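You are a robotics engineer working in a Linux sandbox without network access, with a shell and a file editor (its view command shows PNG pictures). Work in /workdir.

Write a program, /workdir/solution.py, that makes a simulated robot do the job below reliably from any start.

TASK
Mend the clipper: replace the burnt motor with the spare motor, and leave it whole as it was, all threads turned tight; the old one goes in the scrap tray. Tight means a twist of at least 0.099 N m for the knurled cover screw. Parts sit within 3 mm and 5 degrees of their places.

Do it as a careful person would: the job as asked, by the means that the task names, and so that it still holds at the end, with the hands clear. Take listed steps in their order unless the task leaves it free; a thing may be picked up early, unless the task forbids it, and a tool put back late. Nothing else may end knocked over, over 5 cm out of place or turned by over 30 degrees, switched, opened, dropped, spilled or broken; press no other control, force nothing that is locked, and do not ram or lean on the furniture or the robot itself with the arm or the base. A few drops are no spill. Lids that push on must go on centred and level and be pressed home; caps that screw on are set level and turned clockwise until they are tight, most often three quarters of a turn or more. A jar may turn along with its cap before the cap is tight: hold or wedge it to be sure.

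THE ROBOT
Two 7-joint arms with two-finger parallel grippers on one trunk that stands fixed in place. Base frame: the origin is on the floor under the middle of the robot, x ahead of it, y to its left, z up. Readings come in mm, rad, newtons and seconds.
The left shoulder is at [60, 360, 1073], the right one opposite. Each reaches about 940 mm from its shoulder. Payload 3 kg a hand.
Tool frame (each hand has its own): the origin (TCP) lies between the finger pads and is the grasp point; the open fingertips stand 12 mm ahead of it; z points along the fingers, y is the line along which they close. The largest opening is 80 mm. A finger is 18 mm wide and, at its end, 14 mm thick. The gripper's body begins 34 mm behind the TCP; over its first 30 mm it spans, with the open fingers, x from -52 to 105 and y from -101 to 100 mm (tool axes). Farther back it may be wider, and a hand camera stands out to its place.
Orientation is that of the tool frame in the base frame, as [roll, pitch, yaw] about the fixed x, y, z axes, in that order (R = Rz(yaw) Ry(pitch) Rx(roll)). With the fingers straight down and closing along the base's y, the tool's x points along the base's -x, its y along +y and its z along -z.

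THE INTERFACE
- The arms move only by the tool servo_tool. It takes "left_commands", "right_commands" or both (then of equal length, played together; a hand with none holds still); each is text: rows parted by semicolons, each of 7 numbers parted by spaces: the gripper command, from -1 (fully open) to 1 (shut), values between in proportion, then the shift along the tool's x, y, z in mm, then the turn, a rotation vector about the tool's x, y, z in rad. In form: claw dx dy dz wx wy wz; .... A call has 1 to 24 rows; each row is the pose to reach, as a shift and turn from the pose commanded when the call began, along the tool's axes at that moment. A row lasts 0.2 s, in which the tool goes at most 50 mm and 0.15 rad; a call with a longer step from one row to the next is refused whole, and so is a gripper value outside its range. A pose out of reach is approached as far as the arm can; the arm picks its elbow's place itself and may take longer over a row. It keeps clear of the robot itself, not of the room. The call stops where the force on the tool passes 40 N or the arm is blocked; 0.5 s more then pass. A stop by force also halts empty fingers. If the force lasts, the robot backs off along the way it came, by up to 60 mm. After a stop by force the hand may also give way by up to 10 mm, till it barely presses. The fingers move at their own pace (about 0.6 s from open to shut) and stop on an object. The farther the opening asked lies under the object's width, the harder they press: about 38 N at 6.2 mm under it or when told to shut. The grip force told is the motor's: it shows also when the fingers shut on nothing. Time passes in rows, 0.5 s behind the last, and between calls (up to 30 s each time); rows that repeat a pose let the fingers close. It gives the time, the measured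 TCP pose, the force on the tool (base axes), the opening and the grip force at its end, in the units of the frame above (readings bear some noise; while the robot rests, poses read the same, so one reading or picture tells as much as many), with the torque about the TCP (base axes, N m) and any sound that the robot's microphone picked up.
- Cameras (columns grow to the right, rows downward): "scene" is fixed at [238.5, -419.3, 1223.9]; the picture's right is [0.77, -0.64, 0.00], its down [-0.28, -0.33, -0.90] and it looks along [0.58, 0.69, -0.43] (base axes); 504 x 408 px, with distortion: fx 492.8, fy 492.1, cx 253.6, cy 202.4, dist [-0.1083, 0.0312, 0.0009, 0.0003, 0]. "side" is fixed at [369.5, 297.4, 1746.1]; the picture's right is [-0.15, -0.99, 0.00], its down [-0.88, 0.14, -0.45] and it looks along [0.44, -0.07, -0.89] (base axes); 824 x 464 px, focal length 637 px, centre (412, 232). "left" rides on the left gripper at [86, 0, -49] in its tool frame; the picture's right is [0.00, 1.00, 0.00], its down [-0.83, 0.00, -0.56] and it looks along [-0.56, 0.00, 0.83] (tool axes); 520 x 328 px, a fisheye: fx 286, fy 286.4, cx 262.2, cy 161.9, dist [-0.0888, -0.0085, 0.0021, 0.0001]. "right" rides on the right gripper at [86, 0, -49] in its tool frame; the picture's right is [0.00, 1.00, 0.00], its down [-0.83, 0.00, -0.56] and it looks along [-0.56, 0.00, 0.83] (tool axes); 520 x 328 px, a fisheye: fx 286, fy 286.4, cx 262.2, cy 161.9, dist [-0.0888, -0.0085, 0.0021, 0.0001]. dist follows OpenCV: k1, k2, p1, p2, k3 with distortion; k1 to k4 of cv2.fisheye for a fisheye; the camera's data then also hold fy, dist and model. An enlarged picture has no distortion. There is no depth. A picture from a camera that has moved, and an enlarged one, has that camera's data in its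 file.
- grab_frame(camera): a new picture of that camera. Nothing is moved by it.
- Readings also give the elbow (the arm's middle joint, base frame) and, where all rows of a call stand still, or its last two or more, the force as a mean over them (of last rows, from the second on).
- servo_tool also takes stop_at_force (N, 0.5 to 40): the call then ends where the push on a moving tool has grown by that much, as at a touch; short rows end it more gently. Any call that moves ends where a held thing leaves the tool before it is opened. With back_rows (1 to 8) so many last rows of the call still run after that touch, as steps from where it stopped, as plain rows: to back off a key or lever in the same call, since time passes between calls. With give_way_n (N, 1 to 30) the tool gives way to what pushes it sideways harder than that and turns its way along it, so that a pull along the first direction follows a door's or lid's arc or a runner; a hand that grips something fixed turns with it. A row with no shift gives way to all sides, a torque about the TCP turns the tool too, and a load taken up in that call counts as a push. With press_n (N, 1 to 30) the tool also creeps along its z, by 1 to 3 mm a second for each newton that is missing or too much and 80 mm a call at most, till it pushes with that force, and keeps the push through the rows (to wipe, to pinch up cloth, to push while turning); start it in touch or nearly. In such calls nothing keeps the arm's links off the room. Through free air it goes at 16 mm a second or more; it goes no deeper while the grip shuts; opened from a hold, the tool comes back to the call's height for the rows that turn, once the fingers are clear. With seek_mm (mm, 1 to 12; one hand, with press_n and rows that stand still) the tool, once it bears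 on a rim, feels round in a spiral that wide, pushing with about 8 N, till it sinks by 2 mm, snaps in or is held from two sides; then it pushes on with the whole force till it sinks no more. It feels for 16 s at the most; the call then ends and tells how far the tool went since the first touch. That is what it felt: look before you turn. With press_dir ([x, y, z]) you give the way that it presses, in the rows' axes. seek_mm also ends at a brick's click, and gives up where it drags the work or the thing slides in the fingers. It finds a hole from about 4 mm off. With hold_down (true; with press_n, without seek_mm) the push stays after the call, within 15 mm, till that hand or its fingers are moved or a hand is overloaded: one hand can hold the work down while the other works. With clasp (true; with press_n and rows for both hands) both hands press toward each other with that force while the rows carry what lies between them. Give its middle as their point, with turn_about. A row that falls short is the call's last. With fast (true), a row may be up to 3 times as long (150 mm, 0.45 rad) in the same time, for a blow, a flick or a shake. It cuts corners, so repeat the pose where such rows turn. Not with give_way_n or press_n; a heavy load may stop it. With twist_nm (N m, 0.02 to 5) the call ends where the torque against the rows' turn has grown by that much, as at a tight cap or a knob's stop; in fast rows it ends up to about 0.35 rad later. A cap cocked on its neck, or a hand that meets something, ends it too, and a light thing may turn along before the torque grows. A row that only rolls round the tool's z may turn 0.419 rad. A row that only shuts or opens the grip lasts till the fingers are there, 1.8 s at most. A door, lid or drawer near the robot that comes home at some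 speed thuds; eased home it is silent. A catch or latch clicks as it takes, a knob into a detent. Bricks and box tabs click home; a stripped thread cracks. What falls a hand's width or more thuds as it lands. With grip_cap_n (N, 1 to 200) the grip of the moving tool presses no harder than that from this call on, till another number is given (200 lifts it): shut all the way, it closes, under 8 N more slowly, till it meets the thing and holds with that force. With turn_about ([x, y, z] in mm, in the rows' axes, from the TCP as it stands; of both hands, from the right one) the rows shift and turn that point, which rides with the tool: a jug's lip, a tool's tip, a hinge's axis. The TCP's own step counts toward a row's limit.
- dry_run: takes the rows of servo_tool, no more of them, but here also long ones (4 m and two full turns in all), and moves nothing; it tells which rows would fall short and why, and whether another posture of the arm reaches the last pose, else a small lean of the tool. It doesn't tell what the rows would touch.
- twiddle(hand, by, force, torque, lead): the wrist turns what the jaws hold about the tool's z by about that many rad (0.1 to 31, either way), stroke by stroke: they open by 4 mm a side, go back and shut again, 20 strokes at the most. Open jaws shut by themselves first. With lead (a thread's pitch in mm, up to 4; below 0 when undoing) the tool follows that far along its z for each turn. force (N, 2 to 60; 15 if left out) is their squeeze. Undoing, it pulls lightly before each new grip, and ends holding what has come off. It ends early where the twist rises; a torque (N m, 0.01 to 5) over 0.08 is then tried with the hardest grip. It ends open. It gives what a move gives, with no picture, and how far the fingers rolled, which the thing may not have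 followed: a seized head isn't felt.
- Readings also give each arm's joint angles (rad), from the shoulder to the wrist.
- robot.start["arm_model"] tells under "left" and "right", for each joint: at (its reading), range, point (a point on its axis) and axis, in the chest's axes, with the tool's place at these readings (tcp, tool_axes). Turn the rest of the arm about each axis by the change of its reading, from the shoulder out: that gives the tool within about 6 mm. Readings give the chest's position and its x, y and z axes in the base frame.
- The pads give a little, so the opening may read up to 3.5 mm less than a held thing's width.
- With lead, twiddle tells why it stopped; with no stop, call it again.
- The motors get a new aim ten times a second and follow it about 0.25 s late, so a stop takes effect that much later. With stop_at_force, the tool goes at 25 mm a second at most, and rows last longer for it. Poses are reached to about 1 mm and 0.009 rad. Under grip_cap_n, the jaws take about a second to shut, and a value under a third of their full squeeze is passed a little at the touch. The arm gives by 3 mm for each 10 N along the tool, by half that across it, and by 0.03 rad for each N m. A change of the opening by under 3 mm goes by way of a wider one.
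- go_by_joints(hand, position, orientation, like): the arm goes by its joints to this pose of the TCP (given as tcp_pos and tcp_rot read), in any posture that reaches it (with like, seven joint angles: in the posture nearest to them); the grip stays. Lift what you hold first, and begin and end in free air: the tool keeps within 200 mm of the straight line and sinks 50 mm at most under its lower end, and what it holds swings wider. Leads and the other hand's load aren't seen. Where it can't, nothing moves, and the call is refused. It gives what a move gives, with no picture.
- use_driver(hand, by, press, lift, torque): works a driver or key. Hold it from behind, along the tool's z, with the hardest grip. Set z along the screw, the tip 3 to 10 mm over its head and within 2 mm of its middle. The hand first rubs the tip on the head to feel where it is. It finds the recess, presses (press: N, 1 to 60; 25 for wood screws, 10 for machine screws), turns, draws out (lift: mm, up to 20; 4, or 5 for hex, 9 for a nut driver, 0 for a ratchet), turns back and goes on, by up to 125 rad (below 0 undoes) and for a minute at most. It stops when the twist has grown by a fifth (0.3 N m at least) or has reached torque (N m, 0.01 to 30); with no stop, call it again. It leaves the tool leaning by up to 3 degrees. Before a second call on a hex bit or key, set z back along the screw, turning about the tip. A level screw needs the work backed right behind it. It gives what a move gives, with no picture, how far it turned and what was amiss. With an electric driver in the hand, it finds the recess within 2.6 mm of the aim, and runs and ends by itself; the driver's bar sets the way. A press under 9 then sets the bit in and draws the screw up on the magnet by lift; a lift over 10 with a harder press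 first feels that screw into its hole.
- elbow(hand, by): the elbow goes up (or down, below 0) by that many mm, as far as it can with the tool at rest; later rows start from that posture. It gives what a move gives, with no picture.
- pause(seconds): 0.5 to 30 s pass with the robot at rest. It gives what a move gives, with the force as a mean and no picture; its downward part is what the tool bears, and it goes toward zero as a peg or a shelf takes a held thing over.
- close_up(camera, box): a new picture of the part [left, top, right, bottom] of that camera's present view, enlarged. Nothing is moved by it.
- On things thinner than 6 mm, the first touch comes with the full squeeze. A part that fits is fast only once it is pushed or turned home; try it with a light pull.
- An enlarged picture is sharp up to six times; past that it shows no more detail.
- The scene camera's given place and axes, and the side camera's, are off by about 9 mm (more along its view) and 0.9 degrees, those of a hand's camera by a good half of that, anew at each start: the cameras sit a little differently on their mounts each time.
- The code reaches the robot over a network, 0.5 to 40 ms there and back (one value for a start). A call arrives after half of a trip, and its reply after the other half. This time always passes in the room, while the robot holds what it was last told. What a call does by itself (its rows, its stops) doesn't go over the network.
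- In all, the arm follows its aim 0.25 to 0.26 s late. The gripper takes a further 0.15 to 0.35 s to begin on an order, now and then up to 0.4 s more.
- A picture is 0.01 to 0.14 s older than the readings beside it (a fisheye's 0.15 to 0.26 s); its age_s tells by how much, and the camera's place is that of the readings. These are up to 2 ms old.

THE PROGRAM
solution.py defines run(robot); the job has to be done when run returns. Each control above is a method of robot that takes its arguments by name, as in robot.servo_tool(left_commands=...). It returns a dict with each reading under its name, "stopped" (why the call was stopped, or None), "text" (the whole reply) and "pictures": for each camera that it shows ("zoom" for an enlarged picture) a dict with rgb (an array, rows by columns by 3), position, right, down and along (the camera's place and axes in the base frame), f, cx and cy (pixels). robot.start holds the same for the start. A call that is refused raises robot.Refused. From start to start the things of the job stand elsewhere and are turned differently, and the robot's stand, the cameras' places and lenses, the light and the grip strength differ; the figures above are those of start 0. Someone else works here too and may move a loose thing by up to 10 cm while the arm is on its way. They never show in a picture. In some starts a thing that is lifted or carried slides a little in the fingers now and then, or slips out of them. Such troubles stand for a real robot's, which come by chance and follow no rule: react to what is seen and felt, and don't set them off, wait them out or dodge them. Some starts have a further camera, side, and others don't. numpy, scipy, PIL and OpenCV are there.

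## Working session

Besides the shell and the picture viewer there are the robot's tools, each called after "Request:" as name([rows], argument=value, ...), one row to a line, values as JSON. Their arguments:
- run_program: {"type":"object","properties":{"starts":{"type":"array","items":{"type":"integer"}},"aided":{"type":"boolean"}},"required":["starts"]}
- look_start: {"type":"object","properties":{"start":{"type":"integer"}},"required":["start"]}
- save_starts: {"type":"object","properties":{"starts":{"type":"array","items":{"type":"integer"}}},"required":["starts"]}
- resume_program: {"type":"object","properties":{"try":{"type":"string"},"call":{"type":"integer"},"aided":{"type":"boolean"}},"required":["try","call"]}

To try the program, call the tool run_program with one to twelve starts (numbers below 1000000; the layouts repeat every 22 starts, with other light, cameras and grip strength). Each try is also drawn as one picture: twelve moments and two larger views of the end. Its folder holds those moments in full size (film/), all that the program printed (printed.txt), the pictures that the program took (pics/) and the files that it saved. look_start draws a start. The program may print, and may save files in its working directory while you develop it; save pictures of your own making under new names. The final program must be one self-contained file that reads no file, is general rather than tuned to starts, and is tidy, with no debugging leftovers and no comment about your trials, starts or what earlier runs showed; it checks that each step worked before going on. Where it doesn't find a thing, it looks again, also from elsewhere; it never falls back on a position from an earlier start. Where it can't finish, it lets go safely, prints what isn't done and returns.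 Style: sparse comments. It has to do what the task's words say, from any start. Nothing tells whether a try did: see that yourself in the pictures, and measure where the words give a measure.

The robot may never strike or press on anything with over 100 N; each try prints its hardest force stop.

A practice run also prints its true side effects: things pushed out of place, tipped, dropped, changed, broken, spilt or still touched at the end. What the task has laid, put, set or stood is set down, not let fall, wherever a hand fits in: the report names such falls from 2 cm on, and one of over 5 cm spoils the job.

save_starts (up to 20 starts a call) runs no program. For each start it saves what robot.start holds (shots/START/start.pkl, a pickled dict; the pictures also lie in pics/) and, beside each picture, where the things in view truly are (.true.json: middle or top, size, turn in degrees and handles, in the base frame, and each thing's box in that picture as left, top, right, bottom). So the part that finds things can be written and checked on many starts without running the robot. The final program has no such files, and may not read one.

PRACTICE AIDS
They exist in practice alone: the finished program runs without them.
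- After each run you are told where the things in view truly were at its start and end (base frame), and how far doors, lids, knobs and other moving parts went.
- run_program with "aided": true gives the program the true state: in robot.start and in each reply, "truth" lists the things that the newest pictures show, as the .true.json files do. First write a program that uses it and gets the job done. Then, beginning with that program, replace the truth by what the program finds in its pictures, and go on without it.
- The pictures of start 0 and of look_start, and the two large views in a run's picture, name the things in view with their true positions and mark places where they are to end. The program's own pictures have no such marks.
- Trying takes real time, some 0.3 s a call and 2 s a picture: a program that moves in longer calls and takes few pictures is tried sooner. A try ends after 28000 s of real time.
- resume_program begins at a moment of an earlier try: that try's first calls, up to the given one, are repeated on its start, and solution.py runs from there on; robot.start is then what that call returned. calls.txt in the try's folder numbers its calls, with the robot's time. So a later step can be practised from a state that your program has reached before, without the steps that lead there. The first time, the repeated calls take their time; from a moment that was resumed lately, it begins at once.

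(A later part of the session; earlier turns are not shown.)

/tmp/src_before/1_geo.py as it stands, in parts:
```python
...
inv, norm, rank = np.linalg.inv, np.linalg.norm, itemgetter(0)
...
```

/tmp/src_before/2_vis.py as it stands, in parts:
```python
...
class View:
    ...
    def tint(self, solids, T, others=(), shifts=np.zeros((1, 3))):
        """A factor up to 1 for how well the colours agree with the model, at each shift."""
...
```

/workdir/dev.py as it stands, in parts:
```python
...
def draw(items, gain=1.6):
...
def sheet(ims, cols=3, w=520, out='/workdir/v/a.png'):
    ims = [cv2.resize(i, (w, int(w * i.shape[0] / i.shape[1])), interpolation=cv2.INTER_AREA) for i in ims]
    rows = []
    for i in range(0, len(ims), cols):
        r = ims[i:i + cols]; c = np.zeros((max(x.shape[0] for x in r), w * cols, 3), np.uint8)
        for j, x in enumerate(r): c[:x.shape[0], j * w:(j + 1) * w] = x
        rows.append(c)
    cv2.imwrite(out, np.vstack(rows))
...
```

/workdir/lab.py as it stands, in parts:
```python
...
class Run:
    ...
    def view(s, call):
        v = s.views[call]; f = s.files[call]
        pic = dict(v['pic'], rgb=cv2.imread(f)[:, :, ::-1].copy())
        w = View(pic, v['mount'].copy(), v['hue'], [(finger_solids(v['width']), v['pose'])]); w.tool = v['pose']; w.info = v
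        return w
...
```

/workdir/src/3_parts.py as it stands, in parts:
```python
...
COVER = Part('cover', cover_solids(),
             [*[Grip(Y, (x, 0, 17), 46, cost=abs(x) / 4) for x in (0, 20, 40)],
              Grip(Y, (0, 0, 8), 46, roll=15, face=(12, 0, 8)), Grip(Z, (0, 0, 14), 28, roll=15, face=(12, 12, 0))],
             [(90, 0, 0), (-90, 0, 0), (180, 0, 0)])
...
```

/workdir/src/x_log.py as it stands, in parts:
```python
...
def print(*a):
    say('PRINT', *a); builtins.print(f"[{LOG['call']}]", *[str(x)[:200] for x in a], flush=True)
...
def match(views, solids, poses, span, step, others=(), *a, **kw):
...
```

```bash
cd /workdir && grep -h "see recheck cover" runs/0{35,4[0-9],50}_start*/log.txt | awk '{for(i=1;i<=NF;i++) if($i=="cover"){print $(i+1)}}' | sort -n | uniq -c | awk '{printf "%s:%s ", $2,$1}'; echo; grep "see recheck cover 0.[0-5]" runs/0{35,4[0-9],50}_start*/log.txt | sed 's/  */ /g; s/runs.//; s/.log.txt//' | cut -c1-170
cat > /tmp/cov4.py <<'E'
from lab import *
out = []
for run, st, calls in ((50, 17, None), (50, 4, None)):
    R = Run(run, st)
    for m in R.matches:
        if m['part'] == 'cover' and m['who'] == 'identify' and m['call'] in (195, 208, 389, 402) and m['score'] > 0.4:
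            W = [R.view(c) for c in m['calls']]; row = []
            for v in W:
                s, T = match([v], COVER.solids, [m['T']], 4, 1, about=COVER.middle)
                row.append(f"{s:.2f} {(T - m['T'])[:2, 3].round(1)} d{norm(v.eye - T[:3, 3]):.0f} tint {v.tint(COVER.solids, T)[0]:.2f}")
            print(st, m['calls'], round(m['score'], 2), ' | '.join(row))
            if m['call'] == 195: out = draw([(v, COVER.solids, m['T'], []) for v in W])
sheet(out, 2, 600)
E
./py /tmp/cov4.py
```

```text
0.11:1 0.15:2 0.17:1 0.18:1 0.21:1 0.23:1 0.38:1 0.41:1 0.42:1 0.44:1 0.45:1 0.46:2 0.47:4 0.48:3 0.49:5 0.50:2 0.51:13 0.52:4 0.53:12 0.54:18 0.55:12 0.56:13 0.57:17 0.58:16 0.59:10 0.60:10 0.61:16 0.62:9 0.63:7 0.64:6 0.65:4 0.66:3 0.67:2 0.68:9 0.69:7 0.70:9 0.71:8 0.72:10 0.73:20 0.74:15 0.75:26 0.76:25 0.77:35 0.78:24 0.79:20 0.80:13 0.81:6 0.82:6 0.83:5 0.84:1 0.91:1 
035_start110:[ 140 252] see recheck cover 0.55 at [790.18 219.86 777.69] yaw -89.5 tilt 0.0 (0.1s) pic 140
035_start111:[ 133 246] see recheck cover 0.58 at [789.95 168.38 777.69] yaw -89.6 tilt 0.0 (0.1s) pic 133
035_start112:[ 151 260] see recheck cover 0.51 at [690.33 119.66 777.5 ] yaw -89.6 tilt 0.0 (0.1s) pic 151
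035_start112:[ 411 612] see recheck cover 0.52 at [690.52 119.31 777.5 ] yaw -88.9 tilt 0.0 (0.1s) pic 411
035_start113:[ 131 243] see recheck cover 0.57 at [740.25 68.7 777.78] yaw -89.3 tilt 0.0 (0.1s) pic 131
035_start113:[ 382 688] see recheck cover 0.59 at [740.27 67.98 777.78] yaw -90.4 tilt 0.0 (0.1s) pic 382
035_start114:[ 162 267] see recheck cover 0.57 at [690.52 117.83 777.69] yaw -90.2 tilt 0.0 (0.1s) pic 162
035_start114:[ 374 555] see recheck cover 0.52 at [690.37 118.79 777.69] yaw -90.4 tilt 0.0 (0.1s) pic 374
035_start115:[ 138 253] see recheck cover 0.54 at [689.76 120.2 777.71] yaw -90.0 tilt 0.0 (0.1s) pic 138
035_start115:[ 412 659] see recheck cover 0.51 at [689.11 118.01 777.71] yaw -90.1 tilt 0.0 (0.1s) pic 412
035_start123:[ 142 254] see recheck cover 0.55 at [689.81 70.22 777.55] yaw -89.9 tilt 0.0 (0.1s) pic 142
035_start123:[ 414 652] see recheck cover 0.54 at [690.18 69.8 777.55] yaw -90.2 tilt 0.0 (0.0s) pic 414
035_start124:[ 147 259] see recheck cover 0.49 at [690.81 120.57 777.57] yaw -89.8 tilt 0.0 (0.1s) pic 147
035_start124:[ 411 610] see recheck cover 0.51 at [690.58 118.54 777.57] yaw -89.8 tilt 0.0 (0.0s) pic 411
035_start126:[ 137 250] see recheck cover 0.56 at [590.27 119.64 777.69] yaw -90.2 tilt 0.0 (0.1s) pic 137
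035_start126:[ 337 533] see recheck cover 0.54 at [589.85 117.47 777.69] yaw -89.8 tilt 0.0 (0.1s) pic 337
035_start127:[ 390 598] see recheck cover 0.58 at [840.43 219. 777.58] yaw -89.8 tilt 0.0 (0.1s) pic 390
040_start133:[ 138 255] see recheck cover 0.57 at [789.56 168.65 777.81] yaw -90.2 tilt 0.0 (0.0s) pic 138
040_start133:[ 359 572] see recheck cover 0.57 at [790.17 167.75 777.81] yaw -90.6 tilt 0.0 (0.0s) pic 359
040_start134:[ 133 249] see recheck cover 0.51 at [690.17 119.52 777.93] yaw -90.3 tilt 0.0 (0.0s) pic 133
040_start134:[ 405 639] see recheck cover 0.53 at [690.5 120.14 777.93] yaw -90.7 tilt 0.0 (0.0s) pic 405
040_start136:[ 138 256] see recheck cover 0.51 at [690.28 118.11 777.84] yaw -90.2 tilt 0.0 (0.0s) pic 138
040_start136:[ 327 527] see recheck cover 0.51 at [690.73 118.53 777.84] yaw -90.2 tilt 0.0 (0.0s) pic 327
040_start137:[ 138 250] see recheck cover 0.55 at [690.92 120.52 777.7 ] yaw -89.4 tilt 0.0 (0.0s) pic 138
040_start137:[ 337 529] see recheck cover 0.23 at [565.36 332.16 756.7 ] yaw -88.9 tilt 0.0 (0.1s) pic 337
040_start137:[ 394 663] see recheck cover 0.56 at [690.96 119.46 777.7 ] yaw -89.4 tilt 0.0 (0.0s) pic 394
040_start138:[ 139 256] see recheck cover 0.50 at [789.4 169.56 777.7 ] yaw -90.2 tilt 0.0 (0.0s) pic 139
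040_start138:[ 401 625] see recheck cover 0.54 at [791.48 168.43 777.7 ] yaw -90.1 tilt 0.0 (0.0s) pic 401
040_start141:[ 147 252] see recheck cover 0.48 at [790.5 119.35 777.59] yaw -89.7 tilt 0.0 (0.1s) pic 147
040_start141:[ 394 586] see recheck cover 0.53 at [790.73 116.89 777.59] yaw -90.1 tilt 0.0 (0.0s) pic 394
040_start142:[ 156 264] see recheck cover 0.46 at [689.22 120.49 777.73] yaw -90.2 tilt 0.0 (0.0s) pic 156
040_start142:[ 371 554] see recheck cover 0.48 at [690.24 118.21 777.73] yaw -90.6 tilt 0.0 (0.0s) pic 371
041_start145:[ 130 239] see recheck cover 0.54 at [689.6 70.49 777.63] yaw -89.7 tilt 0.0 (0.0s) pic 130
041_start145:[ 386 643] see recheck cover 0.57 at [690.67 67.14 777.63] yaw -89.7 tilt 0.0 (0.0s) pic 386
041_start146:[ 129 236] see recheck cover 0.58 at [689.55 120.09 777.59] yaw -89.5 tilt 0.0 (0.0s) pic 129
041_start146:[ 423 717] see recheck cover 0.54 at [690.38 118.11 777.59] yaw -89.7 tilt 0.0 (0.0s) pic 423
041_start148:[ 151 260] see recheck cover 0.56 at [589.42 119.17 777.84] yaw -90.0 tilt 0.0 (0.0s) pic 151
041_start148:[ 418 653] see recheck cover 0.15 at [480.23 299.26 756.84] yaw -84.0 tilt 0.0 (0.1s) pic 418
041_start148:[ 472 777] see recheck cover 0.53 at [588.74 117.25 777.84] yaw -90.0 tilt 0.0 (0.0s) pic 472
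041_start149:[ 145 257] see recheck cover 0.57 at [839.88 218.65 777.5 ] yaw -89.9 tilt 0.0 (0.0s) pic 145
041_start149:[ 366 566] see recheck cover 0.45 at [840.7 218.49 777.5 ] yaw -90.3 tilt 0.0 (0.0s) pic 366
041_start151:[ 360 577] see recheck cover 0.59 at [790.28 168.66 777.69] yaw -89.6 tilt 0.0 (0.0s) pic 360
041_start154:[ 155 264] see recheck cover 0.56 at [790.38 219.47 777.5 ] yaw -90.1 tilt 0.0 (0.0s) pic 155
041_start154:[ 420 644] see recheck cover 0.55 at [789.75 220.67 777.5 ] yaw -90.0 tilt 0.0 (0.0s) pic 420
041_start156:[ 153 256] see recheck cover 0.59 at [690.2 118.66 777.83] yaw -89.7 tilt 0.0 (0.0s) pic 153
041_start156:[ 386 580] see recheck cover 0.59 at [690.29 117.97 777.83] yaw -90.0 tilt 0.0 (0.0s) pic 386
042_start159:[ 144 264] see recheck cover 0.53 at [689.76 118.72 777.61] yaw -89.9 tilt 0.0 (0.1s) pic 144
042_start159:[ 369 582] see recheck cover 0.51 at [690.74 117.46 777.61] yaw -89.6 tilt 0.0 (0.1s) pic 369
042_start160:[ 144 264] see recheck cover 0.58 at [790.66 170.56 777.61] yaw -89.8 tilt 0.0 (0.1s) pic 144
042_start160:[ 444 745] see recheck cover 0.56 at [789.13 167.78 777.61] yaw -89.7 tilt 0.0 (0.1s) pic 444
042_start161:[ 132 252] see recheck cover 0.51 at [791.05 119.66 777.7 ] yaw -89.5 tilt 0.0 (0.0s) pic 132
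042_start161:[ 379 617] see recheck cover 0.54 at [790.94 118.3 777.7 ] yaw -90.2 tilt 0.0 (0.1s) pic 379
042_start165:[ 143 255] see recheck cover 0.52 at [689.28 120.17 777.69] yaw -89.8 tilt 0.0 (0.0s) pic 143
042_start165:[ 367 575] see recheck cover 0.56 at [690.13 117.95 777.69] yaw -89.8 tilt 0.0 (0.1s) pic 367
042_start167:[ 133 243] see recheck cover 0.51 at [689.81 69.72 777.67] yaw -89.3 tilt 0.0 (0.1s) pic 133
042_start167:[ 381 597] see recheck cover 0.51 at [690.47 69.3 777.67] yaw -89.3 tilt 0.0 (0.1s) pic 381
042_start168:[ 381 609] see recheck cover 0.57 at [690.3 118.66 777.65] yaw -90.0 tilt 0.0 (0.1s) pic 381
042_start169:[ 152 259] see recheck cover 0.55 at [739.83 117.63 777.63] yaw -90.1 tilt 0.0 (0.0s) pic 152
042_start169:[ 350 535] see recheck cover 0.15 at [676.98 350.6 756.63] yaw -90.9 tilt 0.0 (0.1s) pic 350
042_start169:[ 397 646] see recheck cover 0.59 at [740.02 117.47 777.63] yaw -90.5 tilt 0.0 (0.1s) pic 397
043_start2:[ 137 273] see recheck cover 0.53 at [689.55 120.33 777.72] yaw -89.7 tilt 0.0 true [690.0, 120.0, 778.0] -90.0 tilt 0 (0.0s) pic 137
043_start2:[ 465 812] see recheck cover 0.53 at [689.34 119.13 777.72] yaw -89.6 tilt 0.0 true [690.0, 119.0, 778.0] -90.0 tilt 0 (0.1s) pic 465
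043_start3:[ 124 244] see recheck cover 0.56 at [739.73 69.87 777.6 ] yaw -89.6 tilt 0.0 true [740.0, 70.0, 778.0] -90.0 tilt 0 (0.0s) pic 124
043_start3:[ 396 672] see recheck cover 0.54 at [740.11 69.8 777.6 ] yaw -89.9 tilt 0.0 true [741.0, 70.0, 778.0] -90.0 tilt 0 (0.1s) pic 396
043_start5:[ 145 263] see recheck cover 0.50 at [689.8 119.53 778.01] yaw -90.1 tilt 0.0 true [689.0, 120.0, 778.0] -90.0 tilt 0 (0.0s) pic 145
043_start6:[ 153 267] see recheck cover 0.54 at [790.65 170.54 777.51] yaw -90.2 tilt 0.0 true [790.0, 171.0, 778.0] -90.0 tilt 0 (0.1s) pic 153
043_start6:[ 533 919] see recheck cover 0.57 at [790.59 167.84 777.51] yaw -90.5 tilt 0.0 true [790.0, 168.0, 778.0] -90.0 tilt 0 (0.1s) pic 533
044_start14:[ 138 257] see recheck cover 0.58 at [689.34 119.57 777.64] yaw -90.1 tilt 0.0 true [690.0, 120.0, 778.0] -90.0 tilt 0 (0.1s) pic 138
044_start14:[ 469 807] see recheck cover 0.58 at [690.54 119.23 777.64] yaw -89.9 tilt 0.0 true [691.0, 120.0, 778.0] -90.0 tilt 0 (0.1s) pic 469
044_start15:[ 133 253] see recheck cover 0.55 at [739.69 120.38 778. ] yaw -89.8 tilt 0.0 true [740.0, 121.0, 778.0] -90.0 tilt 0 (0.1s) pic 133
044_start15:[ 388 642] see recheck cover 0.53 at [740.84 117.74 778. ] yaw -89.7 tilt 0.0 true [741.0, 119.0, 778.0] -90.0 tilt 0 (0.1s) pic 388
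044_start18:[ 133 248] see recheck cover 0.59 at [740.43 120.38 777.98] yaw -89.7 tilt 0.0 true [740.0, 121.0, 778.0] -90.0 tilt 0 (0.1s) pic 133
044_start18:[ 408 659] see recheck cover 0.54 at [741.32 119.14 777.98] yaw -89.5 tilt 0.0 true [741.0, 119.0, 778.0] -90.0 tilt 0 (0.1s) pic 408
044_start4:[ 145 258] see recheck cover 0.49 at [689.36 119.38 777.49] yaw -89.6 tilt 0.0 true [689.0, 120.0, 778.0] -90.0 tilt 0 (0.1s) pic 145
044_start4:[ 365 594] see recheck cover 0.21 at [561.28 333.32 756.49] yaw -87.3 tilt 0.0 true [558.0, 382.0, 757.0] -91.0 tilt 0 (0.1s) pic 365
044_start4:[ 424 748] see recheck cover 0.47 at [690.06 118.15 777.49] yaw -89.6 tilt 0.0 true [690.0, 119.0, 778.0] -90.0 tilt 0 (0.1s) pic 424
044_start9:[ 143 259] see recheck cover 0.57 at [789.93 119.82 777.71] yaw -89.8 tilt 0.0 true [790.0, 121.0, 778.0] -90.0 tilt 0 (0.1s) pic 143
044_start9:[ 408 682] see recheck cover 0.17 at [717.17 349.7 756.71] yaw -81.8 tilt 0.0 true [746.0, 352.0, 757.0] -89.0 tilt 0 (0.2s) pic 408
044_start9:[ 457 834] see recheck cover 0.58 at [791.59 120.11 777.71] yaw -89.9 tilt 0.0 true [791.0, 121.0, 778.0] -90.0 tilt 0 (0.1s) pic 457
045_start170:[ 132 245] see recheck cover 0.55 at [589.48 120.13 777.5 ] yaw -90.3 tilt 0.0 (0.1s) pic 132
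045_start170:[ 343 556] see recheck cover 0.51 at [590.19 118.52 777.5 ] yaw -90.1 tilt 0.0 (0.0s) pic 343
045_start171:[ 140 253] see recheck cover 0.55 at [840.48 218.59 777.5 ] yaw -90.5 tilt 0.0 (0.0s) pic 140
045_start171:[ 417 650] see recheck cover 0.58 at [839.41 219.96 777.5 ] yaw -90.1 tilt 0.0 (0.0s) pic 417
045_start172:[ 144 252] see recheck cover 0.57 at [739.92 120.6 777.62] yaw -90.0 tilt 0.0 (0.1s) pic 144
045_start172:[ 376 576] see recheck cover 0.53 at [740.72 119.01 777.62] yaw -89.9 tilt 0.0 (0.0s) pic 376
045_start173:[ 130 244] see recheck cover 0.46 at [789.84 169.81 777.7 ] yaw -89.3 tilt 0.0 (0.1s) pic 130
045_start173:[ 363 589] see recheck cover 0.57 at [790.95 168.18 777.7 ] yaw -89.5 tilt 0.0 (0.1s) pic 363
045_start176:[ 149 265] see recheck cover 0.48 at [790.04 219.56 777.73] yaw -90.1 tilt 0.0 (0.0s) pic 149
045_start176:[ 377 632] see recheck cover 0.49 at [790.32 218.75 777.73] yaw -90.2 tilt 0.0 (0.1s) pic 377
045_start178:[ 383 602] see recheck cover 0.58 at [690.63 120.92 777.5 ] yaw -89.6 tilt 0.0 (0.1s) pic 383
045_start179:[ 131 248] see recheck cover 0.54 at [739.7 68.89 777.69] yaw -90.2 tilt 0.0 (0.0s) pic 131
045_start179:[ 382 637] see recheck cover 0.49 at [741.33 68.14 777.69] yaw -90.5 tilt 0.0 (0.0s) pic 382
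045_start180:[ 158 264] see recheck cover 0.57 at [689.84 120.16 777.63] yaw -89.8 tilt 0.0 (0.0s) pic 158
045_start180:[ 358 543] see recheck cover 0.57 at [689.88 119.18 777.63] yaw -90.3 tilt 0.0 (0.1s) pic 358
045_start181:[ 136 254] see recheck cover 0.56 at [690.16 119.72 777.71] yaw -89.8 tilt 0.0 (0.1s) pic 136
045_start181:[ 360 572] see recheck cover 0.58 at [689.42 119.25 777.71] yaw -89.8 tilt 0.0 (0.1s) pic 360
045_start182:[ 137 254] see recheck cover 0.58 at [790.34 170.24 777.51] yaw -89.6 tilt 0.0 (0.0s) pic 137
045_start182:[ 373 615] see recheck cover 0.57 at [790.41 168.61 777.51] yaw -89.4 tilt 0.0 (0.0s) pic 373
045_start183:[ 122 238] see recheck cover 0.53 at [789.72 118.68 777.82] yaw -90.4 tilt 0.0 (0.0s) pic 122
045_start183:[ 331 579] see recheck cover 0.54 at [790.77 118.55 777.82] yaw -90.7 tilt 0.0 (0.0s) pic 331
046_start184:[ 174 287] see recheck cover 0.56 at [790.92 120.76 777.69] yaw -91.1 tilt 0.0 (0.1s) pic 174
046_start184:[ 439 696] see recheck cover 0.55 at [790.78 119.74 777.69] yaw -91.0 tilt 0.0 (0.1s) pic 439
046_start186:[ 131 247] see recheck cover 0.54 at [689.67 118.92 777.8 ] yaw -89.8 tilt 0.0 (0.0s) pic 131
046_start186:[ 362 573] see recheck cover 0.54 at [690.36 119.63 777.8 ] yaw -90.3 tilt 0.0 (0.0s) pic 362
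046_start187:[ 142 253] see recheck cover 0.58 at [689.86 118.92 777.42] yaw -90.1 tilt 0.0 (0.1s) pic 142
046_start187:[ 356 565] see recheck cover 0.56 at [690.39 118.35 777.42] yaw -90.4 tilt 0.0 (0.1s) pic 356
046_start189:[ 148 268] see recheck cover 0.54 at [689.09 70.49 777.58] yaw -89.8 tilt 0.0 (0.0s) pic 148
046_start189:[ 388 622] see recheck cover 0.57 at [689.71 68.17 777.58] yaw -90.3 tilt 0.0 (0.1s) pic 388
046_start190:[ 134 253] see recheck cover 0.53 at [689.47 119.2 777.62] yaw -89.5 tilt 0.0 (0.1s) pic 134
046_start190:[ 362 579] see recheck cover 0.55 at [690.68 118.85 777.62] yaw -89.6 tilt 0.0 (0.1s) pic 362
046_start191:[ 136 254] see recheck cover 0.59 at [739.02 118.59 777.71] yaw -90.4 tilt 0.0 (0.1s) pic 136
046_start191:[ 343 542] see recheck cover 0.53 at [740.58 118.36 777.71] yaw -90.8 tilt 0.0 (0.1s) pic 343
046_start193:[ 148 259] see recheck cover 0.57 at [840.85 220.43 777.66] yaw -90.0 tilt 0.0 (0.1s) pic 148
046_start193:[ 385 646] see recheck cover 0.56 at [839.71 217.53 777.66] yaw -89.9 tilt 0.0 (0.0s) pic 385
046_start204:[ 148 264] see recheck cover 0.55 at [790.54 169.76 777.82] yaw -89.8 tilt 0.0 (0.1s) pic 148
046_start204:[ 396 638] see recheck cover 0.54 at [790.62 169.81 777.82] yaw -89.8 tilt 0.0 (0.1s) pic 396
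046_start213:[ 132 247] see recheck cover 0.53 at [739.57 117.76 777.41] yaw -90.0 tilt 0.0 (0.1s) pic 132
046_start213:[ 321 519] see recheck cover 0.51 at [740.02 117.85 777.41] yaw -90.0 tilt 0.0 (0.1s) pic 321
046_start215:[ 130 251] see recheck cover 0.58 at [840.12 220.35 777.97] yaw -90.3 tilt 0.0 (0.0s) pic 130
046_start215:[ 317 528] see recheck cover 0.11 at [764.92 437.6 756.97] yaw -96.1 tilt 0.0 (0.1s) pic 317
046_start215:[ 360 629] see recheck cover 0.56 at [840.53 220.12 777.97] yaw -90.5 tilt 0.0 (0.1s) pic 360
049_start17:[ 153 271] see recheck cover 0.55 at [838.87 217.8 777.78] yaw -90.3 tilt 0.0 true [839.0, 219.0, 778.0] -90.0 tilt 0 (0.0s) pic 153
049_start17:[ 253 515] see recheck cover 0.47 at [ 782.99 -107.46 756.78] yaw 149.9 tilt 180.0 true [783.0, -108.0, 756.0] -30.0 tilt 179 (0.2s) pic 253
049_start20:[ 131 248] see recheck cover 0.49 at [789.74 169.99 777.58] yaw -89.5 tilt 0.0 true [790.0, 170.0, 778.0] -90.0 tilt 0 (0.0s) pic 131
049_start20:[ 206 413] see recheck cover 0.57 at [663.29 68.11 756.58] yaw 90.3 tilt 180.0 true [663.0, 68.0, 756.0] 91.0 tilt 179 (0.1s) pic 206
049_start206:[ 292 536] see recheck cover 0.56 at [ 739.59 -214.5 756.66] yaw -30.3 tilt 0.0 true [738.0, -214.0, 757.0] 150.0 tilt 0 (0.1s) pic 292
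049_start4:[ 133 247] see recheck cover 0.52 at [689.05 118.86 777.64] yaw -89.7 tilt 0.0 true [689.0, 120.0, 778.0] -90.0 tilt 0 (0.0s) pic 133
050_start12:[ 150 268] see recheck cover 0.58 at [790.1 220.35 777.58] yaw -90.4 tilt 0.0 true [790.0, 221.0, 778.0] -90.0 tilt 0 (0.0s) pic 150
050_start12:[ 237 494] see recheck cover 0.54 at [ 743.77 -126.09 756.58] yaw -178.6 tilt 180.0 true [743.0, -126.0, 756.0] -179.0 tilt 179 (0.1s) pic 237
050_start12:[ 277 592] see recheck cover 0.59 at [ 743.23 -125.5 756.58] yaw 0.6 tilt 0.0 true [744.0, -125.0, 757.0] 0.0 tilt 0 (0.1s) pic 277
050_start17:[ 146 262] see recheck cover 0.51 at [839.71 216.12 777.81] yaw -89.4 tilt 0.0 true [840.0, 218.0, 778.0] -90.0 tilt 0 (0.0s) pic 146
050_start17:[ 298 779] see recheck cover 0.41 at [730.67 403.62 756.81] yaw -79.4 tilt 0.0 true [721.0, 458.0, 757.0] -80.0 tilt 0 (0.1s) pic 298
050_start17:[ 301 782] see recheck cover 0.42 at [729.52 409.26 756.81] yaw -79.5 tilt 0.0 true [721.0, 458.0, 757.0] -80.0 tilt 0 (0.1s) pic 301
050_start20:[ 151 260] see recheck cover 0.54 at [790.06 168.59 777.67] yaw -89.9 tilt 0.0 true [790.0, 169.0, 778.0] -90.0 tilt 0 (0.0s) pic 151
050_start20:[ 214 380] see recheck cover 0.59 at [665.07 82.9 756.67] yaw 89.8 tilt 180.0 true [665.0, 83.0, 756.0] 90.0 tilt 179 (0.1s) pic 214
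050_start20:[ 290 587] see recheck cover 0.58 at [666.43 68.95 756.67] yaw -89.3 tilt 0.0 true [667.0, 70.0, 757.0] 91.0 tilt 0 (0.1s) pic 290
050_start20:[ 339 693] see recheck cover 0.59 at [790.39 170.47 777.67] yaw -89.8 tilt 0.0 true [790.0, 170.0, 778.0] -90.0 tilt 0 (0.1s) pic 339
050_start206:[ 221 424] see recheck cover 0.38 at [ 734.77 -189.19 758.35] yaw -1.7 tilt 178.6 true [736.0, -188.0, 756.0] -1.0 tilt 179 (0.1s) pic 221
050_start206:[ 280 550] see recheck cover 0.58 at [ 737.05 -185.33 756.73] yaw -179.4 tilt 0.0 true [739.0, -186.0, 757.0] 0.0 tilt 0 (0.1s) pic 280
050_start4:[ 137 244] see recheck cover 0.47 at [689.68 118.51 777.59] yaw -89.7 tilt 0.0 true [690.0, 120.0, 778.0] -90.0 tilt 0 (0.0s) pic 137
050_start4:[ 376 964] see recheck cover 0.18 at [564.15 71.92 756.59] yaw -92.4 tilt 0.0 true [550.0, 54.0, 757.0] -89.0 tilt 0 (0.1s) pic 376
050_start4:[ 429 1116] see recheck cover 0.47 at [689.52 118.55 777.59] yaw -89.9 tilt 0.0 true [690.0, 120.0, 778.0] -90.0 tilt 0 (0.0s) pic 429
050_start8:[ 239 408] see recheck cover 0.44 at [ 738.25 -184.39 756.78] yaw 0.8 tilt 180.0 true [739.0, -185.0, 756.0] 1.0 tilt 179 (0.1s) pic 239
17 [185, 188, 191, 195] 0.42 0.62 [-0.8  0.3] d309 tint 1.00 | 0.78 [ 0.1 -0.4] d315 tint 1.00 | 0.63 [-0.6 -1.2] d311 tint 1.00 | 0.69 [-1.8 -0.1] d308 tint 1.00
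17 [198, 201, 204, 208] 0.43 0.61 [-0.7  1.3] d311 tint 1.00 | 0.81 [0.6 0.3] d308 tint 1.00 | 0.64 [-0.1 -0.2] d308 tint 1.00 | 0.70 [-1.2  1. ] d312 tint 1.00
4 [379, 382, 385, 389] 0.56 0.75 [0.5 1.6] d297 tint 1.00 | 0.74 [0.2 0.1] d333 tint 1.00 | 0.63 [-1.  -0.4] d347 tint 1.00 | 0.86 [-0.2  2.3] d297 tint 1.00
4 [392, 395, 398, 402] 0.52 0.66 [0.7 1.7] d312 tint 1.00 | 0.85 [ 0.3 -0.3] d314 tint 1.00 | 0.72 [-0.7  0.2] d313 tint 1.00 | 0.79 [-0.4  2.4] d314 tint 1.00
```

View /workdir/v/a.png

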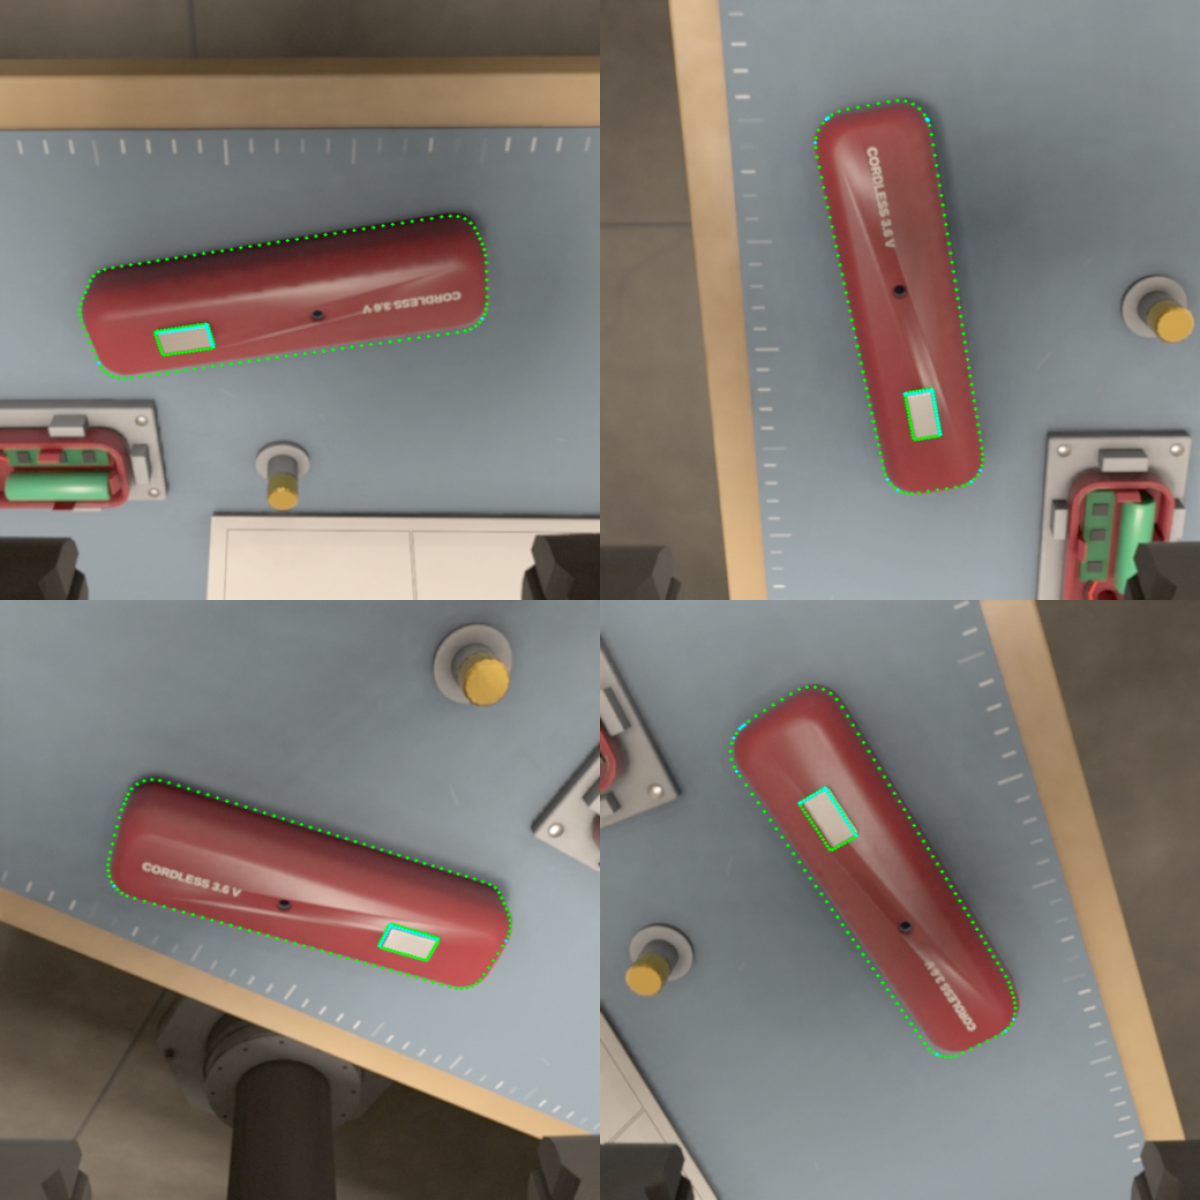

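```bash
cd /workdir && ls && wc -l src/*.py && cat build.sh
```

```text
__pycache__
base.py
build.sh
dev.py
lab.py
lg
mock.py
mont.py
old
pics
py
runs
shots
solution.py
src
start0
v
vis.py
    86 src/1_geo.py
   254 src/2_vis.py
   123 src/3_parts.py
   188 src/4_arm.py
   290 src/5_bench.py
   824 src/6_job.py
    39 src/x_back.py
    33 src/x_drop.py
    20 src/x_fall.py
    27 src/x_far.py
    18 src/x_flip.py
    42 src/x_gather.py
    20 src/x_grip.py
    13 src/x_hand.py
   107 src/x_log.py
    30 src/x_move.py
    22 src/x_push.py
     3 src/x_quick.py
    24 src/x_seek.py
    13 src/x_skew.py
  2176 total
#!/bin/sh
cd /workdir; cat "$@" > solution.py; python3 -m py_compile solution.py
```

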